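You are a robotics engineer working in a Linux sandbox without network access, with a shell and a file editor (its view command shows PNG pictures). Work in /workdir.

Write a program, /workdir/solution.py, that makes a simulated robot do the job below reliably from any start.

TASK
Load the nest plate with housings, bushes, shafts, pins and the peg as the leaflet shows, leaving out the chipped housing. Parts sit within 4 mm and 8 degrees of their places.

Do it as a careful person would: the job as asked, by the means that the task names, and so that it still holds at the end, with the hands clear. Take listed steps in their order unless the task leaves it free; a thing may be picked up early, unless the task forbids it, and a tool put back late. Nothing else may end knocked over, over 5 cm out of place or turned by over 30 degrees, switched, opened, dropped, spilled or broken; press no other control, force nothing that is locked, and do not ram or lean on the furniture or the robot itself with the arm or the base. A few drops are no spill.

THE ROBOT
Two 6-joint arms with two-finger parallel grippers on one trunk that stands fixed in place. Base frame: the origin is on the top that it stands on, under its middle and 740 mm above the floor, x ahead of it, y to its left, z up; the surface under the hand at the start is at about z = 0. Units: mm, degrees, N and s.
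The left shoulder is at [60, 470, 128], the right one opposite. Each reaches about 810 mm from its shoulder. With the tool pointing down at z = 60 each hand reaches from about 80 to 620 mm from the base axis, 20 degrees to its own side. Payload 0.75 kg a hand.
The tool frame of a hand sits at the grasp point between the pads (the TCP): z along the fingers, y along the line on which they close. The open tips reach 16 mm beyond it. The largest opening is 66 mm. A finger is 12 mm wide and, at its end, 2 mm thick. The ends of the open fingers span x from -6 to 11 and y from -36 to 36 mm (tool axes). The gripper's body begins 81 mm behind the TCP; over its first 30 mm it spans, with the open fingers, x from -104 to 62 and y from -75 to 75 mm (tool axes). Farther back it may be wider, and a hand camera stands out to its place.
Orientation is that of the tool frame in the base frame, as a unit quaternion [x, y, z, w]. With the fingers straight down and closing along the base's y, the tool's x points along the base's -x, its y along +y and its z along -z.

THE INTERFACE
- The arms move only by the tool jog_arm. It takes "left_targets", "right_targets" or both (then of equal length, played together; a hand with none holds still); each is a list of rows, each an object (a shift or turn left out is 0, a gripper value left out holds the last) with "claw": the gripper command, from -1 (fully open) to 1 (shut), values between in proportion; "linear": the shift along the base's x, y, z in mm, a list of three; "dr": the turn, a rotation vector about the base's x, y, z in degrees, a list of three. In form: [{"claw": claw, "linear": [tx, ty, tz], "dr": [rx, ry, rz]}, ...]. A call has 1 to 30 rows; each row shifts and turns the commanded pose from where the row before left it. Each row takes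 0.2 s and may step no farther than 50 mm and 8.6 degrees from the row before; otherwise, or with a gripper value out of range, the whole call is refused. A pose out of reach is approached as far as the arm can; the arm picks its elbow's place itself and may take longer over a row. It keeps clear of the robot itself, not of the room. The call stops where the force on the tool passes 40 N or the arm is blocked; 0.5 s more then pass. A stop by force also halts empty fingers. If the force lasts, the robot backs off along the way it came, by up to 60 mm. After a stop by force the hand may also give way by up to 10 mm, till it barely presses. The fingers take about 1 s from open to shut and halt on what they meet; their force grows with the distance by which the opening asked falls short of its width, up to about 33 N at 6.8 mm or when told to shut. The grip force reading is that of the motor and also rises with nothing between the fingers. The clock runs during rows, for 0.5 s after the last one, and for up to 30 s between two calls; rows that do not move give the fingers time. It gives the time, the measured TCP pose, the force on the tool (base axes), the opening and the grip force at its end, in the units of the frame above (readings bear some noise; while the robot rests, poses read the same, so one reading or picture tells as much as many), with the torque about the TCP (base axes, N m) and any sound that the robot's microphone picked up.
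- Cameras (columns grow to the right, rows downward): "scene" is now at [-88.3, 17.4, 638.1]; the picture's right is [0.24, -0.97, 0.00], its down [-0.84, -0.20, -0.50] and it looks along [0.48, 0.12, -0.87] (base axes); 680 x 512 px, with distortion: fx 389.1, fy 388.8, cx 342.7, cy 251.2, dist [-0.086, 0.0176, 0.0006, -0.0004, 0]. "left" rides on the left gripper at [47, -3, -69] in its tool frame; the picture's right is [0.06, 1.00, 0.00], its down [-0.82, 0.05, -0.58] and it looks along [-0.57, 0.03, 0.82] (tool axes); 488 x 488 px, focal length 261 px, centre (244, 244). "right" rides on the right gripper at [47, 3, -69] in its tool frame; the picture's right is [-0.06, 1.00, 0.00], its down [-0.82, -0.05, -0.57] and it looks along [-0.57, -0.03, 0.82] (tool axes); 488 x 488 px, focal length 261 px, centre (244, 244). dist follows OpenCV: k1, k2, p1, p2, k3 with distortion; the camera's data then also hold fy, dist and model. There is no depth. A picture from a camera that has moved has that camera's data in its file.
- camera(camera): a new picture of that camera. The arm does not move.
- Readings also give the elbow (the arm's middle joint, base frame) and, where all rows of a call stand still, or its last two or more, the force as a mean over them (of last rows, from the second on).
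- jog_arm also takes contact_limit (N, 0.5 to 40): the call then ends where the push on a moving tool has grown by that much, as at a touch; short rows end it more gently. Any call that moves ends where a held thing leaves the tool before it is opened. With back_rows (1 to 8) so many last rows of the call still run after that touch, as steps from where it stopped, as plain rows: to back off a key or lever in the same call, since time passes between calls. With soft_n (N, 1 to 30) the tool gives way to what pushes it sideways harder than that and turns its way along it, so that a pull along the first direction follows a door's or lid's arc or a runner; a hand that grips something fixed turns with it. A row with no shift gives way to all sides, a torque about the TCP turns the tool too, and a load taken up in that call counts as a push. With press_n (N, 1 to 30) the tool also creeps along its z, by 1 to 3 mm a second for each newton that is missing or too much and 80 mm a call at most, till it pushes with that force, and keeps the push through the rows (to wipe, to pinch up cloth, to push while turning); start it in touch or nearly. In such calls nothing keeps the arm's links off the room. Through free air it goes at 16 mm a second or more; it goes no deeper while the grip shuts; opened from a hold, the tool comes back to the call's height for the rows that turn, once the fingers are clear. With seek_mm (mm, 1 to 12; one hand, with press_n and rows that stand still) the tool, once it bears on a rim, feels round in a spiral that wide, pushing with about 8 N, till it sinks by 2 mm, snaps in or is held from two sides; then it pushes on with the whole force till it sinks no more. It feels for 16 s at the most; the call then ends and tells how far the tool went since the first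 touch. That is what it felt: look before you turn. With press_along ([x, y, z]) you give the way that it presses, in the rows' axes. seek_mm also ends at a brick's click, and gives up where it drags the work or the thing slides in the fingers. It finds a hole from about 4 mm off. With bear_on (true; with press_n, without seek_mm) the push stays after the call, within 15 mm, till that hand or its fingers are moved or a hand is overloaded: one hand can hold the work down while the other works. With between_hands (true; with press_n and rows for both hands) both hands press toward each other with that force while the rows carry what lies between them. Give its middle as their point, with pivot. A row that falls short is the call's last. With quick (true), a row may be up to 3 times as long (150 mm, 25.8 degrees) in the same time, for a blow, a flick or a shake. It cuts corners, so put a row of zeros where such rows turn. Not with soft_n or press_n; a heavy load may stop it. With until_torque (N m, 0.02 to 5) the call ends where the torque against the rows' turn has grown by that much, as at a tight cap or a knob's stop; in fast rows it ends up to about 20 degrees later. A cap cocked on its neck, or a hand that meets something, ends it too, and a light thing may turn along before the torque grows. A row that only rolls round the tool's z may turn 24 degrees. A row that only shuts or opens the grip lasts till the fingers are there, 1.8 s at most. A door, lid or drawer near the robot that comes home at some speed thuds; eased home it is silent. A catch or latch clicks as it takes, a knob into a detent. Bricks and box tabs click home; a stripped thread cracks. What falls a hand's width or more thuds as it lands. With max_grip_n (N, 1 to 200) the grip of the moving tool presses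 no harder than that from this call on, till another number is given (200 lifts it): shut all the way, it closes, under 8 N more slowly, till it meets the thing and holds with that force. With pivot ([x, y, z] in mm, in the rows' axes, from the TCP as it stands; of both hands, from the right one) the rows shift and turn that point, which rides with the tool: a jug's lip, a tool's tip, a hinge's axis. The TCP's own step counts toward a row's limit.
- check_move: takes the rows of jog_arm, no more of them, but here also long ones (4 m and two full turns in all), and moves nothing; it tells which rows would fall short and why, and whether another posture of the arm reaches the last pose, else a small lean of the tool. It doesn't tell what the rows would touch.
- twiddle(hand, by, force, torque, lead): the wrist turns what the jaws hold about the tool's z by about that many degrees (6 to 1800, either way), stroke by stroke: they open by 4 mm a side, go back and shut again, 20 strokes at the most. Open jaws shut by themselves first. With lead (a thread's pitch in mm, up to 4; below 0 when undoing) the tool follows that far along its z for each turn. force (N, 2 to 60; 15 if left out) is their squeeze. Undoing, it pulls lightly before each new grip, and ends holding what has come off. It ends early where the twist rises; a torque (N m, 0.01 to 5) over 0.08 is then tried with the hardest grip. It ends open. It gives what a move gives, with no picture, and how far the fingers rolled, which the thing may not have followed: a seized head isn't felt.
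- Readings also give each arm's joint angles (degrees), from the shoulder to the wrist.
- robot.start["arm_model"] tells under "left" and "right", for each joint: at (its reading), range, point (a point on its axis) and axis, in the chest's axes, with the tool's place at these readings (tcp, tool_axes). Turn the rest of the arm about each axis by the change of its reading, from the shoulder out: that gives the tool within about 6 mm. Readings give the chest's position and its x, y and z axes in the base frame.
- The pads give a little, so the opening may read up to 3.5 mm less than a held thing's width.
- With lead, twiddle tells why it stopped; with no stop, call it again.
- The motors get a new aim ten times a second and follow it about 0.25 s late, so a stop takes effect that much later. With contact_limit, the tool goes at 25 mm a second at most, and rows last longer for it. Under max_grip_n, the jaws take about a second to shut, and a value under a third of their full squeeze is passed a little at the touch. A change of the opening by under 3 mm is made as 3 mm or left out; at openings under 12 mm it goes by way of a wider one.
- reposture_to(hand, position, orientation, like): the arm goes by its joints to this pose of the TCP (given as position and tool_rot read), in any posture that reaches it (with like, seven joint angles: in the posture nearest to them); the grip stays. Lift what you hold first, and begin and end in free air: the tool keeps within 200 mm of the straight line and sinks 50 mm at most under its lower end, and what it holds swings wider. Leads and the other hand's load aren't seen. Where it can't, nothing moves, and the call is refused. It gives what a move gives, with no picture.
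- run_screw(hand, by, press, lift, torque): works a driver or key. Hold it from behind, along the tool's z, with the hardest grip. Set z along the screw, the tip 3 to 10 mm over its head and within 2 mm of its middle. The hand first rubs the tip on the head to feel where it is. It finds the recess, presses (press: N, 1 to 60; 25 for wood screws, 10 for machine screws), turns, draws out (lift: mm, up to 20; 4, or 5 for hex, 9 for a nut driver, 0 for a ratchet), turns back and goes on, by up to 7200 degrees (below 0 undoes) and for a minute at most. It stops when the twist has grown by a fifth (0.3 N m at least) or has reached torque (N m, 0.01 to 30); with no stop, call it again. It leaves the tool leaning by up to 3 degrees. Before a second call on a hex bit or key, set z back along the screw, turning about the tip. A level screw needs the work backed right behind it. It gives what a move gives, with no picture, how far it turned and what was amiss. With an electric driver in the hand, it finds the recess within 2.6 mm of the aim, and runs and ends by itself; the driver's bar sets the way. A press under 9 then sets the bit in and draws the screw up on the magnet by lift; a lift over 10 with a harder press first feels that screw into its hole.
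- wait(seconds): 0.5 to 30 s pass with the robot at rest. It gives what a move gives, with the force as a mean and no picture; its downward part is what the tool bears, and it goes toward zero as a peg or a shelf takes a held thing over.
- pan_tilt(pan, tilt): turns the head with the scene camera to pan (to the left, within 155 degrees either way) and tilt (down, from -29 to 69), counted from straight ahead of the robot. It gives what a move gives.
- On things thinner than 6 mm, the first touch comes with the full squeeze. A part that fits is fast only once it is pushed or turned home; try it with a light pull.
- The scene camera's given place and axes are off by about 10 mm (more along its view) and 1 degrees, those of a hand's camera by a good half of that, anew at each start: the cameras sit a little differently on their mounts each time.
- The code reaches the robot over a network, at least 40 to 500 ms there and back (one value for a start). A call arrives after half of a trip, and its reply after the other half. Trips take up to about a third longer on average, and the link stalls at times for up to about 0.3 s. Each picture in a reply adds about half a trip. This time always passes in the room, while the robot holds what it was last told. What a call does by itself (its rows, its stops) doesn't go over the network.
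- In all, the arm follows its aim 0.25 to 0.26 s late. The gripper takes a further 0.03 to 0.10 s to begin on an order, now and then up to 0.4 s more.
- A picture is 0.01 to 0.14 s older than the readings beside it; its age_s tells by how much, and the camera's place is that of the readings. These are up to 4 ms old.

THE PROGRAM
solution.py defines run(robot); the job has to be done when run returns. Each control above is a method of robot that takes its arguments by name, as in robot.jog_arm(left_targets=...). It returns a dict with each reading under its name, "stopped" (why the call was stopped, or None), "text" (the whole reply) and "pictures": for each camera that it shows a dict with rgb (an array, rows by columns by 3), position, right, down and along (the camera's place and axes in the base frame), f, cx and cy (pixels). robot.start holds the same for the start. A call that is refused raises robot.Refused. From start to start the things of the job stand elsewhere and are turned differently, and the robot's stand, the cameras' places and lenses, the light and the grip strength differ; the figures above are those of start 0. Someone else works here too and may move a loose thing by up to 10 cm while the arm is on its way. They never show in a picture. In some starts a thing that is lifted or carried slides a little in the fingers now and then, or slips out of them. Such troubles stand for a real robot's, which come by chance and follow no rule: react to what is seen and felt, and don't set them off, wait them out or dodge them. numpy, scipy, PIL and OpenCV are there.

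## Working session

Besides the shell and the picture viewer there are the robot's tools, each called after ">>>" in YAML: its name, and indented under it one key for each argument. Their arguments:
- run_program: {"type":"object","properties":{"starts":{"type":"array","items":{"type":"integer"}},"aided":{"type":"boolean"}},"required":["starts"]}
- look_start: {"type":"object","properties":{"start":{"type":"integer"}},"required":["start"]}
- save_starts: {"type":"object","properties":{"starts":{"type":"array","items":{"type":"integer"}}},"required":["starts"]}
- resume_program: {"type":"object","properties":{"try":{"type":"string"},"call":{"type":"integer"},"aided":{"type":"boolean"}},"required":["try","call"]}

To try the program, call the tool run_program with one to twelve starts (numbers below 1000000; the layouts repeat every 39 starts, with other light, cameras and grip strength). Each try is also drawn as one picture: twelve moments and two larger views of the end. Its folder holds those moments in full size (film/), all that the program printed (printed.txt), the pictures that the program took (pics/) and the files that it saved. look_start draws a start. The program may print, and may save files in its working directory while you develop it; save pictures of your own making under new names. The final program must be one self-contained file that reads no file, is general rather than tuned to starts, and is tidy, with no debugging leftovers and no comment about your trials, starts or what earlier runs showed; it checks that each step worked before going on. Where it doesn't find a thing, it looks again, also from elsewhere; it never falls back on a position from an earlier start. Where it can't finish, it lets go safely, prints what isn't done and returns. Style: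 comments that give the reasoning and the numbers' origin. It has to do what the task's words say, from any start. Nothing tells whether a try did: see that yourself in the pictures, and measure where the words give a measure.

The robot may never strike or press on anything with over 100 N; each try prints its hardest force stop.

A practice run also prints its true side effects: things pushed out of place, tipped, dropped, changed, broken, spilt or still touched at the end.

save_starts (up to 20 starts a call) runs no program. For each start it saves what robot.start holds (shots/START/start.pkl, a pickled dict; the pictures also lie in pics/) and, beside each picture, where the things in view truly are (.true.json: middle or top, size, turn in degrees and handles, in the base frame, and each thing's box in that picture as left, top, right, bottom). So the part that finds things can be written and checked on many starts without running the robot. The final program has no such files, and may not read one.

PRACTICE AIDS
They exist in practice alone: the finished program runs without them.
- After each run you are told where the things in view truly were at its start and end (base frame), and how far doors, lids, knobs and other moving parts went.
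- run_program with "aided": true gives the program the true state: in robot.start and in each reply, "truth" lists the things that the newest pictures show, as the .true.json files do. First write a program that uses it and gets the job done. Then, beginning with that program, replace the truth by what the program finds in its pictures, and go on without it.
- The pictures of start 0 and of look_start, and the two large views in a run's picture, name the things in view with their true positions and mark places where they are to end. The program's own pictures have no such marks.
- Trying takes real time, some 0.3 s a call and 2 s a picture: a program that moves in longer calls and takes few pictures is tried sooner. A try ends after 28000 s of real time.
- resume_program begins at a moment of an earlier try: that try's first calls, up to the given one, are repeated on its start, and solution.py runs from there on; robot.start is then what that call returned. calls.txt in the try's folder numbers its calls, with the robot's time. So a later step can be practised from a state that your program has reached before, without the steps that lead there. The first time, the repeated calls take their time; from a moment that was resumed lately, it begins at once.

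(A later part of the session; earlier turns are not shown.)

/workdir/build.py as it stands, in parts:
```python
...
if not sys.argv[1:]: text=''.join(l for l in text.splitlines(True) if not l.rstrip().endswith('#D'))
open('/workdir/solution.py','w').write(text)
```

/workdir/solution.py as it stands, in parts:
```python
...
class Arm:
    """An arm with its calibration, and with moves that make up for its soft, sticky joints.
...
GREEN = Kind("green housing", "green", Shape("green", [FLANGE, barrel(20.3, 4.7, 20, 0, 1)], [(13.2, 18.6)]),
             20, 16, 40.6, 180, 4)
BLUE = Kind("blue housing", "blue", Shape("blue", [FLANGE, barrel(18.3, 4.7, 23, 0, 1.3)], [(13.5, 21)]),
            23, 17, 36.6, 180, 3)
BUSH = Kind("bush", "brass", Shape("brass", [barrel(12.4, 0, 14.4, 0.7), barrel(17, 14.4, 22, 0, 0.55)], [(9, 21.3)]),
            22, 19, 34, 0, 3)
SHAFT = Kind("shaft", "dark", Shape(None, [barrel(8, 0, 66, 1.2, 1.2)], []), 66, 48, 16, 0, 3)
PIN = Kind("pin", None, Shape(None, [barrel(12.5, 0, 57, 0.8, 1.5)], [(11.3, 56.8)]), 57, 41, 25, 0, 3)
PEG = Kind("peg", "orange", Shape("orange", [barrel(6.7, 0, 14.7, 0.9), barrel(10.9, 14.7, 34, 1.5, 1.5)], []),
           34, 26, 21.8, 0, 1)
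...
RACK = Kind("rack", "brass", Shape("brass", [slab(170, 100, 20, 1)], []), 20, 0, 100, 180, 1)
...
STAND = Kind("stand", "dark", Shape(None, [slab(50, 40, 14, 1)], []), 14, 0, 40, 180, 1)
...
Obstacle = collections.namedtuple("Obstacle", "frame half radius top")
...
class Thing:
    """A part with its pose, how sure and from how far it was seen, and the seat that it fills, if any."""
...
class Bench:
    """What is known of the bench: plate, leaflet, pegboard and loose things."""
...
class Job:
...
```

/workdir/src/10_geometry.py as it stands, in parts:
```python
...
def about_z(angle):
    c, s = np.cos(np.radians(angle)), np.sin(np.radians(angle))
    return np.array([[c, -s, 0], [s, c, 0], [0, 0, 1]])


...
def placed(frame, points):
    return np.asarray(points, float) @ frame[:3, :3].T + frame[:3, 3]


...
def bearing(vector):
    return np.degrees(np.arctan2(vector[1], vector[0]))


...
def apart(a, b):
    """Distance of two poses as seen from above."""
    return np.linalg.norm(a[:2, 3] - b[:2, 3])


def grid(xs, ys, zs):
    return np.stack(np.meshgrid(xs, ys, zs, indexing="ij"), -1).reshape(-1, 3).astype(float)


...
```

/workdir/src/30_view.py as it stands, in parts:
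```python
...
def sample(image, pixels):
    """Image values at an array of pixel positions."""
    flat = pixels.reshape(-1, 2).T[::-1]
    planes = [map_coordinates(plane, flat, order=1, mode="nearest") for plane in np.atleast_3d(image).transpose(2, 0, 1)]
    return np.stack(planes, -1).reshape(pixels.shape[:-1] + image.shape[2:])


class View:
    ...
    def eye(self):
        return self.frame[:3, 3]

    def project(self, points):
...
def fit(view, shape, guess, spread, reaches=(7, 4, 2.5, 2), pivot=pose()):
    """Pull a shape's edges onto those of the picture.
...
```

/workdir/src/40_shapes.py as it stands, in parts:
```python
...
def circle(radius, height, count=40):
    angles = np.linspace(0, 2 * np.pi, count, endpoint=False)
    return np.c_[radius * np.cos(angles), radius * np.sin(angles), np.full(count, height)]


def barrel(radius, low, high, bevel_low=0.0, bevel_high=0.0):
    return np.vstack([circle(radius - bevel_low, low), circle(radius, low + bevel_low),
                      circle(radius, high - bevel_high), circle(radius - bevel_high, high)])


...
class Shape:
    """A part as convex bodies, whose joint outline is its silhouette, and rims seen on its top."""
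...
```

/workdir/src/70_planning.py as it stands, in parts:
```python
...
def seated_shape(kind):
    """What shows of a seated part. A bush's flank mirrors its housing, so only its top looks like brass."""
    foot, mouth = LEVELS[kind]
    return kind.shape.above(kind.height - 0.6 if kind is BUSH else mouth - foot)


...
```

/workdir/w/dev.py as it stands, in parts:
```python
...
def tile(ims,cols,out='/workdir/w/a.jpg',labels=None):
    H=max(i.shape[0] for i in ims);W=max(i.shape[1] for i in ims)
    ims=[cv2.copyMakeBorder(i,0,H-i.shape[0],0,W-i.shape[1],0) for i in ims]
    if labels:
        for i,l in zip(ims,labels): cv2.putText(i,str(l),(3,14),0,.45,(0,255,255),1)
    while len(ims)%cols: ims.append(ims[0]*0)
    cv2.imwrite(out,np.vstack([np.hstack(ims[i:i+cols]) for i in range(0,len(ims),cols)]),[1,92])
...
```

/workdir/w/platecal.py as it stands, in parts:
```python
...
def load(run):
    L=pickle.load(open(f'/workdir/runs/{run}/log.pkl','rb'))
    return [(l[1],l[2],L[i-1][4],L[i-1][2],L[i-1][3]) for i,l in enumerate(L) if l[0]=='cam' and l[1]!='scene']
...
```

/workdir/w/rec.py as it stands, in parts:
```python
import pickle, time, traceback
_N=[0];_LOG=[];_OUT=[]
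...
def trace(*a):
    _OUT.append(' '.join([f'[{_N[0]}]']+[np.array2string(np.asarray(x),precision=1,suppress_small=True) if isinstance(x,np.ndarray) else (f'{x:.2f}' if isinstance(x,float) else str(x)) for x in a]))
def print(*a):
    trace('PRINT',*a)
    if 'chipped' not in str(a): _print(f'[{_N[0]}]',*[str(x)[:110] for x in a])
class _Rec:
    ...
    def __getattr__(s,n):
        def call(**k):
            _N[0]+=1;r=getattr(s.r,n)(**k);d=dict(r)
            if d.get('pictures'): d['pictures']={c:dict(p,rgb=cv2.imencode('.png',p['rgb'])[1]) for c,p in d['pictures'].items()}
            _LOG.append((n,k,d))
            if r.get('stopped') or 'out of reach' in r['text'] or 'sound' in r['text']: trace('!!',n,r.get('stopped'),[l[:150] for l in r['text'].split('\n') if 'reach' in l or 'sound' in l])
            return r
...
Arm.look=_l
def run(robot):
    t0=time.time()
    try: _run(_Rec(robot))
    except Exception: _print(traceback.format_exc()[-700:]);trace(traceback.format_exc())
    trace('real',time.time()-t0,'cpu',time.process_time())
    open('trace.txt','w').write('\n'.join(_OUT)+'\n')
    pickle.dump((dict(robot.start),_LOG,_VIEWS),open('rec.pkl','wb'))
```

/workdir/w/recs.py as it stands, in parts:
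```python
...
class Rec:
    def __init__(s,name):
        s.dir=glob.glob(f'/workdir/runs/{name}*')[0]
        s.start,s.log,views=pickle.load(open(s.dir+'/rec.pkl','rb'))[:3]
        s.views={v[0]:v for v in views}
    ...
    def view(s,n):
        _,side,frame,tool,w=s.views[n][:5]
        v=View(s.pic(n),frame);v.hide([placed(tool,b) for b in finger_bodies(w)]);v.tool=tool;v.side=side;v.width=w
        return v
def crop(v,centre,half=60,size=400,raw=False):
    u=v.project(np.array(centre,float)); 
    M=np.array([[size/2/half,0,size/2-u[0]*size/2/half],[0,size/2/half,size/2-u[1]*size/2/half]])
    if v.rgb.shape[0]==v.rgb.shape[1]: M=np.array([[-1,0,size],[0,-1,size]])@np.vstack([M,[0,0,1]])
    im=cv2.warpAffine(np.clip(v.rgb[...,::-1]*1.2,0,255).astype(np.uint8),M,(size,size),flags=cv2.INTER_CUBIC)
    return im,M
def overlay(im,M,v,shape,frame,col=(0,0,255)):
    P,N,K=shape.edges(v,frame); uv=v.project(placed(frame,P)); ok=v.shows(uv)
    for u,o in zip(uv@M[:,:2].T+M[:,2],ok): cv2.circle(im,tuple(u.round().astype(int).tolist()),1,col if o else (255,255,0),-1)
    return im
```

```bash
cd /workdir && awk -F'[][]' '($2>=185 && $2<=207)||($2>=262 && $2<=315)' runs/010_start7/trace.txt | cut -c1-130; echo; awk -F'[][]' '($2>=150 && $2<=185)||($2>=228 && $2<=252)' runs/010_start8/trace.txt | cut -c1-130
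```

```text
[187]   plan 0.26 [286.2   2.2  26.3  -2.2  -0. ] [495.   58.4  47.1   2.3   0. ]
[189]   close look [ 0.6  0.1 -1. ] 0.59
[190]   descend 1 [0.  0.5 0.6]
[191]   grasp miss [ 0.3  0.6 -0.3]
[192]   width 32.40
[196]   held [-2.1 -0.6  3.9 -0.   0.9  0. ] 0.45 104
[196]   host [-0.6  0.6  0.2] 0.98 99
[198]   held [-1.7 -0.5  2.  -0.  -3.5  0. ] 0.58 107
[198]   host [-0.  -0.6  0.3] 0.97 93
[200]   held [-0.6 -0.   0.9  0.  -1.4  0.1] 0.64 107
[200]   host [0.1 0.2 0.1] 0.97 78
[201]   descend 1 [-0.1 -0.3  1.3]
[202]   inserted [0.4 1.1 8.9] short 2.54
[203]   inserted [0.8 1.7 8.8] short 4.77
[207]   confirm [ 1.5 -1.5 -0.2  0.2  0.2 -0. ] 0.18 91
[207] PRINT Looking again: a bush is not where it was set down.
[265] bush right [ 361.8 -347.9] -> A3
[268]   plan 0.30 [330.6  22.4  27.3   7.6  -0. ] [494.9  58.5  46.9   2.3   0. ]
[270]   close look [ 0.5  0.4 -1.8] 0.63
[271]   descend 1 [-0.  -1.2  0.1]
[272]   grasp miss [ 0.3  0.  -0.8]
[273]   width 32.10
[277]   held [-1.2 -0.4  1.5 -0.  -3.  -0.1] 0.58 106
[277]   host [-0.1  0.3  0. ] 0.81 109
[279]   held [-0.4 -0.2  0.8 -0.  -0.7 -0. ] 0.58 106
[279]   host [-0.  -0.1  0.2] 0.88 92
[281]   held [-0.7  0.1  1.2  0.  -1.4  0.1] 0.62 106
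[281]   host [ 0.3 -0.4 -0.2] 0.92 72
[282]   descend 1 [ 0.3 -0.3 -0.7]
[283]   inserted [ 0.9  1.1 17.1] short 10.73
[285]   held [-0.2 -0.1  0.6 -0.  -0.6 -0. ] 0.61 106
[285]   host [-0.1  0.5 -0. ] 0.87 82
[287]   held [ 0.3  0.   0.8  0.  -3.8 -0.1] 0.60 107
[287]   host [ 0.1 -0.   0.1] 0.98 64
[289]   descend 2 [-0.3  0.4  1.7]
[290]   inserted [ 0.6  0.4 15.7] short 9.35
[292]   held [-0.7  0.  -0.1  0.   2.5 -0. ] 0.56 105
[292]   host [ 0.4  0.3 -0.1] 0.85 74
[294]   held [ 0.5 -0.  -1.2  0.   1.7 -0.2] 0.61 105
[294]   host [-0.5 -0.5 -0.2] 0.97 65
[297]   descend 3 [-0.5  0.1  0.7]
[298]   inserted [ 1.3  1.1 17.1] short 10.66
[300]   held [ 0.  -0.   0.1 -0.  -0.3 -0.1] 0.55 105
[300]   host [ 0.2  0.3 -0.3] 0.86 73
[302]   held [ 0.3  0.   0.6 -0.  -3.1 -0.1] 0.60 106
[302]   host [-0.3 -0.1  0.1] 0.90 70
[306]   descend 3 [-0.3 -0.1  1.5]
[307]   inserted [ 0.8  0.7 16.1] short 9.73
[311]   confirm [-1.4  0.6 11.5 -0.4 -0.6  0. ] 0.60 99

[151]   confirm [-0.3 -0.5  0.2  0.  -0.   0.2] 0.87 150
[151] blue housing left [561.8 530.2] -> A2
[154]   plan 4.51 [504.6   7.2  26.8  37.6  -0. ] [391.5 -48.4  39.2  34.2   0. ]
[156]   close look [ 0.2  0.3 -1.5] 0.97
[157]   descend 1 [-0.7  0.3  0.4]
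[158]   grasp miss [ 0.6  0.6 -0.2]
[159]   width 35.40
[163]   held [-0.2  0.   5.4  0.1 -0.   2. ] 0.98 131
[163]   seat [-0.5  0.1 -0.4] 1.00 22
[164] !! jog_arm stopped in row 5 (left hand): the held thing left the tool; the commanded pose is now the measured one []
[164] PRINT Looking again: a blue housing slipped out of the fingers.
[228] bush left [173.8 -42.7] -> B2
[231]   plan 0.75 [531.3 -77.6  25.8 -12.4  -0. ] [343.5 -59.9  48.    0.7   0. ]
[233]   close look [-0.2 -1.  -1.4] 0.39
[235]   descend 2 [ 0.1 -0.8  2.9]
[236]   grasp miss [-0.4  0.6 -1.8]
[237]   width 30.80
[241]   held [ 0.3 -0.2  0.4 -0.   0.6 -0.1] 0.48 103
[241]   host [-0.3 -0.1  0.3] 0.88 109
[243]   held [-0.1 -0.1 -0.5 -0.  -5.7 -0.1] 0.51 105
[243]   host [-0.  -0.1  0.5] 0.94 96
[245]   held [-0.2 -0.   0.2 -0.   0.3  0. ] 0.59 105
[245]   host [ 0.1 -0.3  0.4] 0.98 58
[246]   descend 1 [ 0.  -0.3  1.8]
[247]   inserted [ 0.6 -0.8  8.6] short 2.18
[248]   inserted [ 1.  -1.9  7.6] short 3.63
[252]   confirm [-3.1 -2.2  4.1  0.3 -0.3  0. ] 0.47 94
[252] PRINT Looking again: a bush is not where it was set down.
```

```bash
cd /workdir && cat > w/t1.py <<'E'
exec(open('/workdir/w/recs.py').read())
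ims=[];L=[]
for run,ns in (('010_start7',(189,196,200,207,281,302)),('010_start8',(233,241,245,252)),('010_start5',(271,345,355,373,380,314))):
    R=Rec(run)
    for n in ns:
        v=R.view(n);ims.append(crop(v,placed(v.tool,[4,0,30]),85,320)[0]);L.append(f'{run[-2:]} {n}')
tile(ims,4,labels=L)
E
python3 w/t1.py
```

```text
(no output)
```

View /workdir/w/a.jpg

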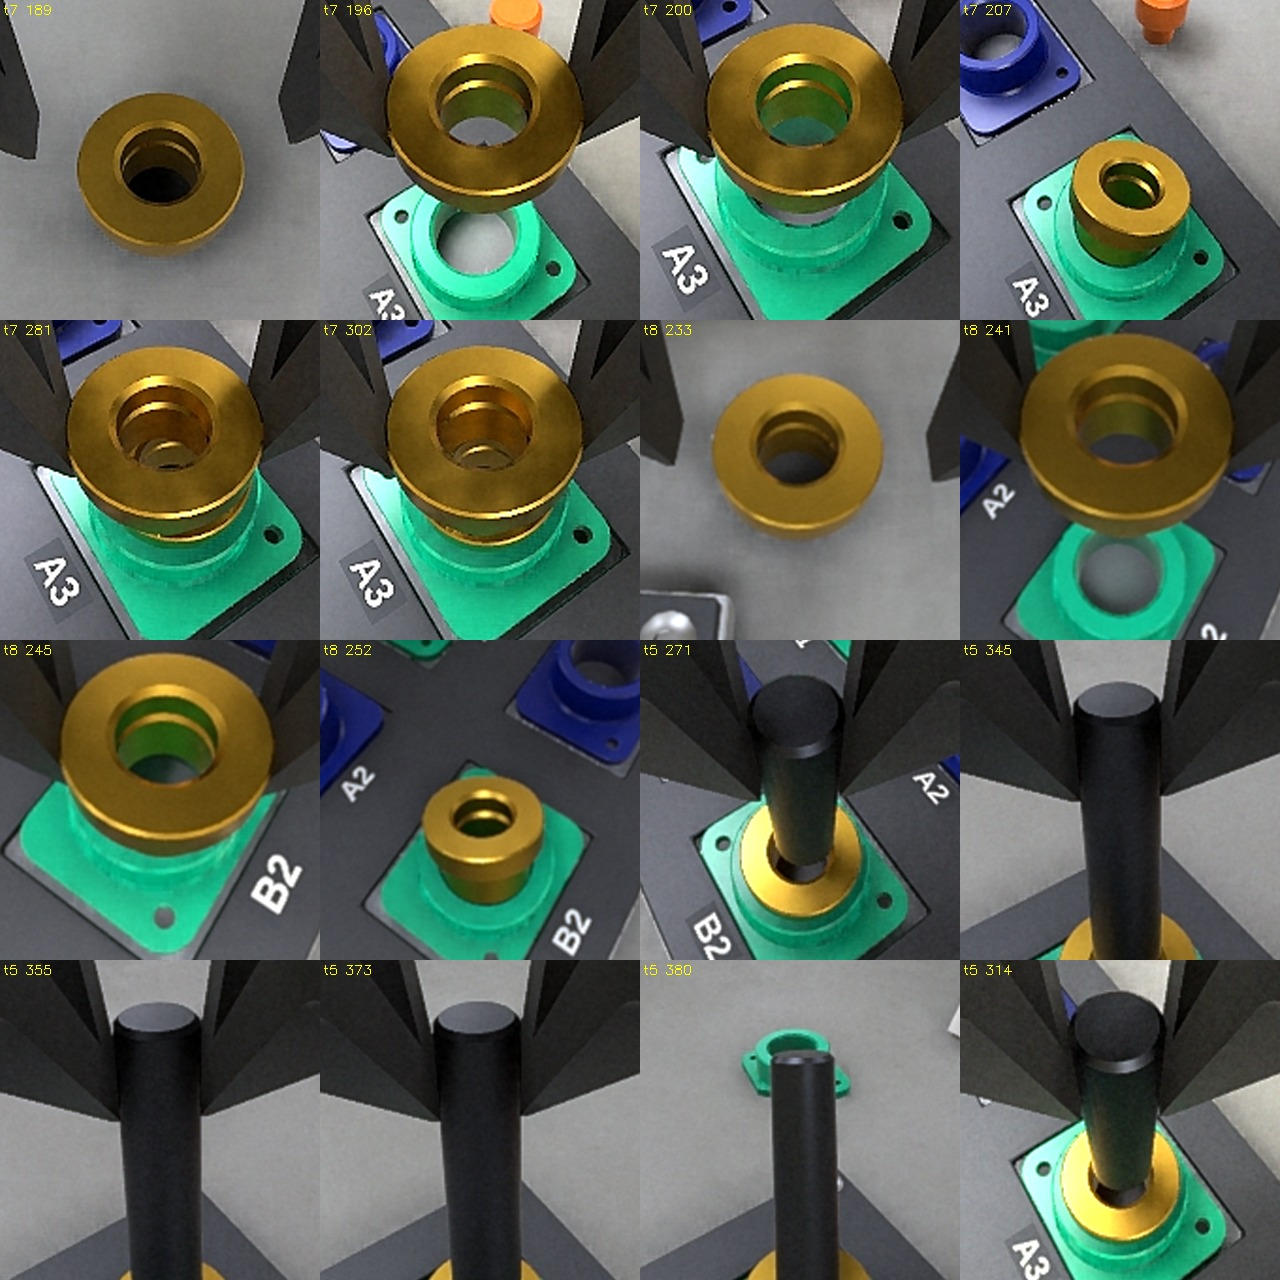

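```bash
cd /workdir
python3 - <<'E'
s=open('/workdir/w/rec.py').read()
s=s.replace("def run(robot):\n    t0","""_STATES={};_JOB=[]
_KINDS={k.name:k for k in (GREEN,BLUE,BUSH,SHAFT,PIN,PEG,RACK,STAND)}
def _snap(job):
    b=job.bench
    return copy.deepcopy(dict(arms=[{k:v for k,v in vars(a).items() if k!='robot'} for a in job.arms],working=job.working and job.working.side,head_error=job.head_error,
        plate=b.plate,leaflet=b.leaflet,wall=tuple(b.wall),things=[dict(vars(t),kind=t.kind.name) for t in b.things]))
def _restore(job,s):
    for a,d in zip(job.arms,s['arms']): vars(a).update(d)
    job.working={a.side:a for a in job.arms}.get(s['working']);job.head_error=s['head_error']
    job.bench=Bench(s['plate'],s['leaflet'],Obstacle(*s['wall']))
    for d in s['things']:
        t=Thing(_KINDS[d['kind']],d['frame'],1,1);vars(t).update(d,kind=t.kind);job.bench.things.append(t)
_open=Job.open_seats
def _o(self,*a):
    _STATES[_N[0]]=_snap(self);return _open(self,*a)
Job.open_seats=_o
def run(robot):
    t0""")
s=s.replace("    pickle.dump((dict(robot.start)","    pickle.dump(_STATES,open('states.pkl','wb'))\n    pickle.dump((dict(robot.start)")
open('/workdir/w/rec.py','w').write(s)
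E
cat > w/replay.py <<'E'
# offline replay of an old run with its own code, to get states.pkl
import sys,pickle,os,glob,cv2
d=glob.glob(f'/workdir/runs/{sys.argv[1]}*')[0]
src=open(d+'/solution.py').read();src=src[:src.index('import pickle, time, traceback')]+open('/workdir/w/rec.py').read()
start,log,_=pickle.load(open(d+'/rec.pkl','rb'))
class Fake:
    Refused=ValueError
    def __init__(s): s.start=start;s.i=0
    def __getattr__(s,n):
        def call(**k):
            name,kk,r=log[s.i];s.i+=1;assert name==n
            if r.get('pictures'): r=dict(r,pictures={c:dict(p,rgb=cv2.imdecode(p['rgb'],1)) for c,p in r['pictures'].items()})
            return r
        return call
os.makedirs('/tmp/rp'+sys.argv[1],exist_ok=True);os.chdir('/tmp/rp'+sys.argv[1])
g={};exec(src,g);g['run'](Fake())
os.system(f'cp states.pkl {d}/');print(sorted(pickle.load(open('states.pkl','rb'))))
E
cat > w/state.py <<'E'
# python3 w/state.py RUN CALL [extra.py]: solution.py that goes on from that state (for resume_program)
import sys,pickle,glob,os,base64
d=glob.glob(f'/workdir/runs/{sys.argv[1]}*')[0]
S=pickle.load(open(d+'/states.pkl','rb'));n=int(sys.argv[2]);assert n in S,sorted(S)
os.system('cd /workdir && python3 build.py w/rec.py')
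extra=open(sys.argv[3]).read() if len(sys.argv)>3 else ''
open('/workdir/solution.py','a').write(f'''
import base64
_S=pickle.loads(base64.b64decode({base64.b64encode(pickle.dumps(S[n]))!r}))
_N[0]={n}
Job.set_up=lambda job:_restore(job,_S)
_note=Arm.note
def _n(self,r):
    if self.side+"_width" in r: _note(self,r)
    else: self.joints=np.zeros(6)
Arm.note=_n
'''+extra)
E
cat build.py; (python3 w/replay.py 010_start7 & python3 w/replay.py 010_start5; wait; python3 w/replay.py 010_start8 & python3 w/replay.py 010_start10; wait) 2>&1 | grep -v Looking
```

```text
import sys,glob
parts=sorted(glob.glob('/workdir/src/*.py'))+sys.argv[1:]
text=''.join(open(p).read() for p in parts).rstrip()+'\n'
if not sys.argv[1:]: text=''.join(l for l in text.splitlines(True) if not l.rstrip().endswith('#D'))
open('/workdir/solution.py','w').write(text)
[34, 36, 58, 82, 109, 130, 137, 161, 185, 208, 231, 255, 293, 330, 380, 412, 437, 461, 496]
[34, 57, 59, 84, 107, 115, 139, 160, 184, 207, 311, 392, 450, 484, 513, 537, 561, 585, 615]
[32, 56, 58, 79, 101, 126, 150, 175, 210, 238, 262, 298, 319, 342, 363, 389, 422, 447, 473, 518]
[32, 34, 58, 83, 104, 128, 151, 171, 228, 252, 358, 439, 497, 522, 550, 572, 598, 622, 658, 712, 748]
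```

```bash
cd /workdir && cat > w/t5.py <<'E'
exec(open('/workdir/w/recs.py').read())
ims=[]
def rect(v,c,z,half=22,sc=14):
    g=grid(np.arange(-half,half,1/sc),np.arange(-half,half,1/sc),[0]).reshape(2*half*sc,-1,3)[::-1,::-1]
    h=about_z(bearing(np.array(c)-v.eye[:2]))
    im=np.clip(sample(v.rgb,v.project(g@h.T+[*c,z]))[...,::-1]*1.5,0,255).astype(np.uint8).copy()
    for r in (8,9,10,11,12,13,14,16,17):
        for a in range(0,360,15): cv2.circle(im,(int(half*sc+r*sc*np.cos(np.radians(a))),int(half*sc+r*sc*np.sin(np.radians(a)))),1,(255,0,0) if r%2 else (0,0,255),-1)
    return im
R=Rec('010_start7');S=pickle.load(open(R.dir+'/states.pkl','rb'))
b=[t for t in S[184]['things'] if t['kind']=='bush']
v=R.view(189);b=min(b,key=lambda t:apart(t['frame'],v.tool))
top=Shape('brass',[barrel(17,21.4,22,0,.55)],[])
f=fit(v,BUSH.shape,b['frame'],[3,3,.01,.01,.01,.01]);print(f.frame[:3,3],f.support)
ims.append(rect(v,f.frame[:2,3],f.frame[2,3]+22))
im,M=crop(v,f.frame[:3,3]+[0,0,16],55,616);ims.append(overlay(im,M,v,BUSH.shape,f.frame))
v=R.view(196);g=[t for t in S[184]['things'] if t['seat']=='A3'][0]
f=fit(v,seated_shape(GREEN),g['frame'],[3,3,.5,.01,.01,2]);print(f.frame[:3,3],f.support)
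ims.append(rect(v,f.frame[:2,3],f.frame[2,3]+20))
v=R.view(200);im,M=crop(v,placed(v.tool,[4,0,14]),65,616);ims.append(im)
tile(ims,2)
E
python3 w/t5.py
```

```text
[ 336.56 -457.85   -0.19] 0.1791044776119403
[316.65 -51.56  14.52] 0.7730496453900709
```

View /workdir/w/a.jpg

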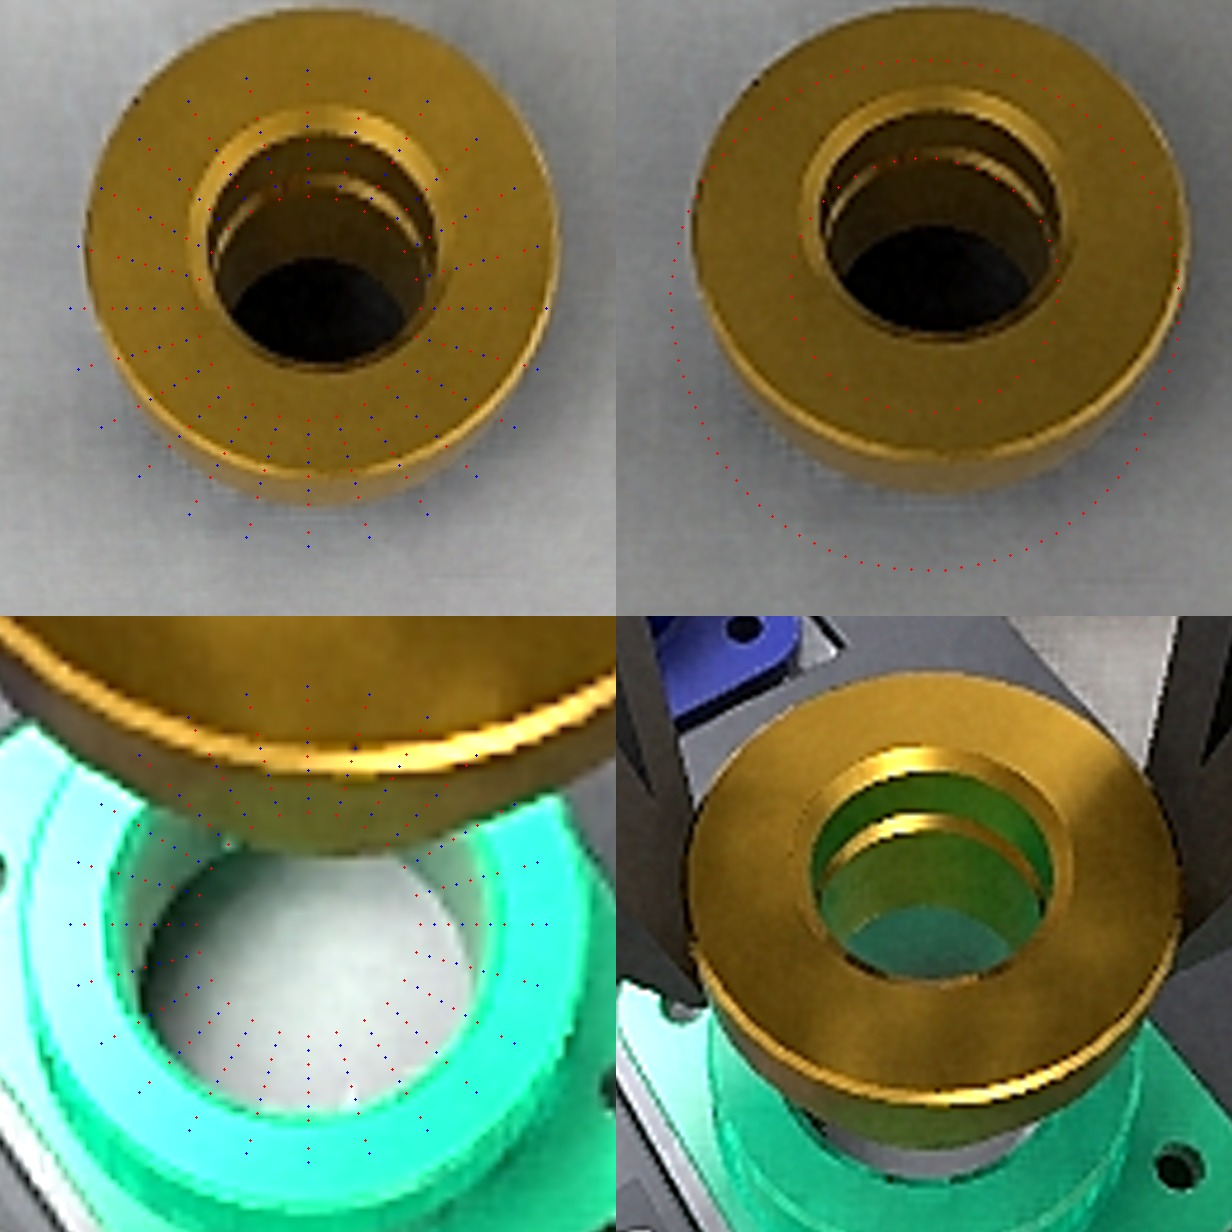

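```bash
cd /workdir && python3 - <<'E'
import re,glob,numpy as np,collections
np.set_printoptions(precision=1,suppress=True,linewidth=200)
def nums(s): return [float(x) for x in re.findall(r'-?\d+\.\d*',s)]
for f in sorted(glob.glob('runs/010*/trace.txt')):
    D=collections.defaultdict(list);W=collections.defaultdict(list)
    for l in open(f):
        m=re.match(r'\[\d+\] (green|blue|bush|shaft|pin|peg)( housing)? (left|right)',l)
        if m: k=m.group(1)[:2]+m.group(3)[0].upper();z0=None
        if 'close look' in l: D[k].append(nums(l)[2])
    print(f[9:17],{k:np.array(v).tolist() for k,v in D.items()})
E
grep -h -A1 "close look" runs/010_start6/trace.txt | head -0; grep -h "confirm" runs/010_start{6,9}/trace.txt | cut -c1-80
```

```text
start10/ {'grL': [0.3, 0.5, -0.1], 'blL': [-0.6, -0.1, 0.6], 'buL': [1.1, 3.1], 'buR': [0.6], 'shR': [-0.2, 1.7, 1.8], 'shL': [0.9, 0.8], 'piL': [0.3, 2.2], 'piR': [0.2], 'peR': [0.4]}
start5/t {'grL': [0.4, 1.4, -0.2], 'blL': [0.8, 0.5, 0.0, 0.2], 'buR': [-0.8, -1.0, -0.4], 'shR': [1.6, 1.0, -0.4], 'piR': [0.7, -4.1, 0.2], 'peR': [-1.0]}
start6/t {'grL': [0.5, 0.2, 0.3], 'blL': [-0.4, -0.0, -0.0], 'buR': [-0.6, 2.4], 'buL': [-0.5], 'shR': [0.3, 0.0, 0.4], 'shL': [0.8], 'piR': [0.5], 'piL': [1.4, -0.3], 'peR': [-0.4]}
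start7/t {'grL': [0.9, 0.7], 'grR': [1.4], 'blL': [0.2, 0.3, -0.1, -0.2], 'buR': [-1.0, -1.8, -0.3], 'shR': [1.8, 1.5], 'piR': [0.6, -0.6], 'piL': [0.3], 'peR': [-0.4]}
start8/t {'grL': [-0.0, 1.4, 0.5], 'blL': [0.6, -0.6, -1.5], 'buL': [-1.4, 1.7], 'buR': [-1.6], 'shR': [2.0, 1.0], 'shL': [0.1, 1.0], 'piR': [-0.1, 0.3], 'piL': [0.6], 'peL': [-0.2]}
start9/t {'grL': [0.4, 0.0, 0.4], 'blL': [-0.7, -0.0, 0.1], 'buL': [-0.5, 0.3], 'buR': [-0.2], 'shR': [0.1, -0.1], 'shL': [-0.3], 'piR': [-1.2, -0.0], 'piL': [0.1], 'peR': [-0.1]}
[57]   confirm [-0.1 -0.   0.3  0.1  0.1 -0.1] 0.86 150
[81]   confirm [-1.  -0.3  1.2 -0.3  0.2 -0.1] 0.94 150
[103]   confirm [-0.7 -0.3 -0.1 -0.3  0.5  0.2] 0.97 151
[128]   confirm [ 0.1  0.9  0.6  0.2 -0.6  0.6] 0.92 149
[152]   confirm [ 1.1  0.1  0.4 -0.5 -0.4 -0.5] 0.86 150
[174]   confirm [-0.1  0.7  1.2 -0.4 -0.2  0.3] 0.92 149
[206]   confirm [ 0.1  0.5  1.7  0.2 -1.1 -0. ] 0.89 119
[231]   confirm [-0.4  0.4  2.3  0.2 -0.7  0. ] 0.82 109
[258]   confirm [ 0.4  0.7  0.2  0.4 -0.1 -0. ] 0.83 131
[285]   confirm [-1.7  2.3 -1.1  0.8  1.1 -0. ] 0.88 74
[310]   confirm [-2.4  1.4  0.1  1.   1.7  0. ] 0.83 75
[330]   confirm [ 0.1 -0.7 -0.2  0.1  0.4 -0. ] 1.00 59
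[353]   confirm [ 2.1  3.2 -0.5  1.5 -1.3  0. ] 0.78 59
[376]   confirm [-3.1  3.9  1.2  2.9  0.6  0. ] 0.78 116
[399]   confirm [ 2.3  3.   7.3 -0.8  0.2 -0. ] 0.82 125
[422]   confirm [ 3.2  1.6  7.4 -0.6 -0.7 -0. ] 0.81 117
[449]   confirm [ 0.2  0.4  1.1 -1.  -0.3 -0. ] 1.00 55
[53]   confirm [-0.9  0.4  0.8  0.1  0.3  0.1] 0.99 148
[76]   confirm [-0.5  0.6  0.5  0.2  0.1  0.3] 0.97 150
[98]   confirm [ 0.4  1.8  0.4 -0.2  0.4  0.3] 0.99 150
[121]   confirm [ 0.3  1.3  1.4  1.   0.1 -0.4] 0.90 149
[142]   confirm [ 1.2 -0.3  0.4  0.3 -0.7  0. ] 0.98 150
[163]   confirm [ 0.6  0.4  0.3  0.6 -0.4  0.2] 0.99 150
[193]   confirm [ 1.8  1.1 -0.6 -0.1 -0.   0. ] 0.73 99
[216]   confirm [ 0.2  1.6 -0.1  0.4  0.1  0. ] 0.79 108
[242]   confirm [ 0.1 -0.1  2.7  0.1 -0.4 -0. ] 0.80 98
[268]   confirm [-3.5  2.   1.3  1.4  1.9  0. ] 0.88 67
[291]   confirm [-2.2  0.2  2.8  0.1  1.5 -0. ] 0.80 79
[314]   confirm [ 1.1  1.8  1.2  1.6 -0.6  0. ] 0.90 90
[340]   confirm [-1.8  0.4  2.6  0.2  2.3  0. ] 0.80 116
[369]   confirm [ 0.   0.  -0.2  0.4  0.7 -0. ] 0.74 141
[393]   confirm [-3.1  0.8  1.9  1.5  1.3 -0. ] 0.75 134
[418]   confirm [-0.4  0.4  0.6 -0.4 -0.3 -0. ] 1.00 48
```

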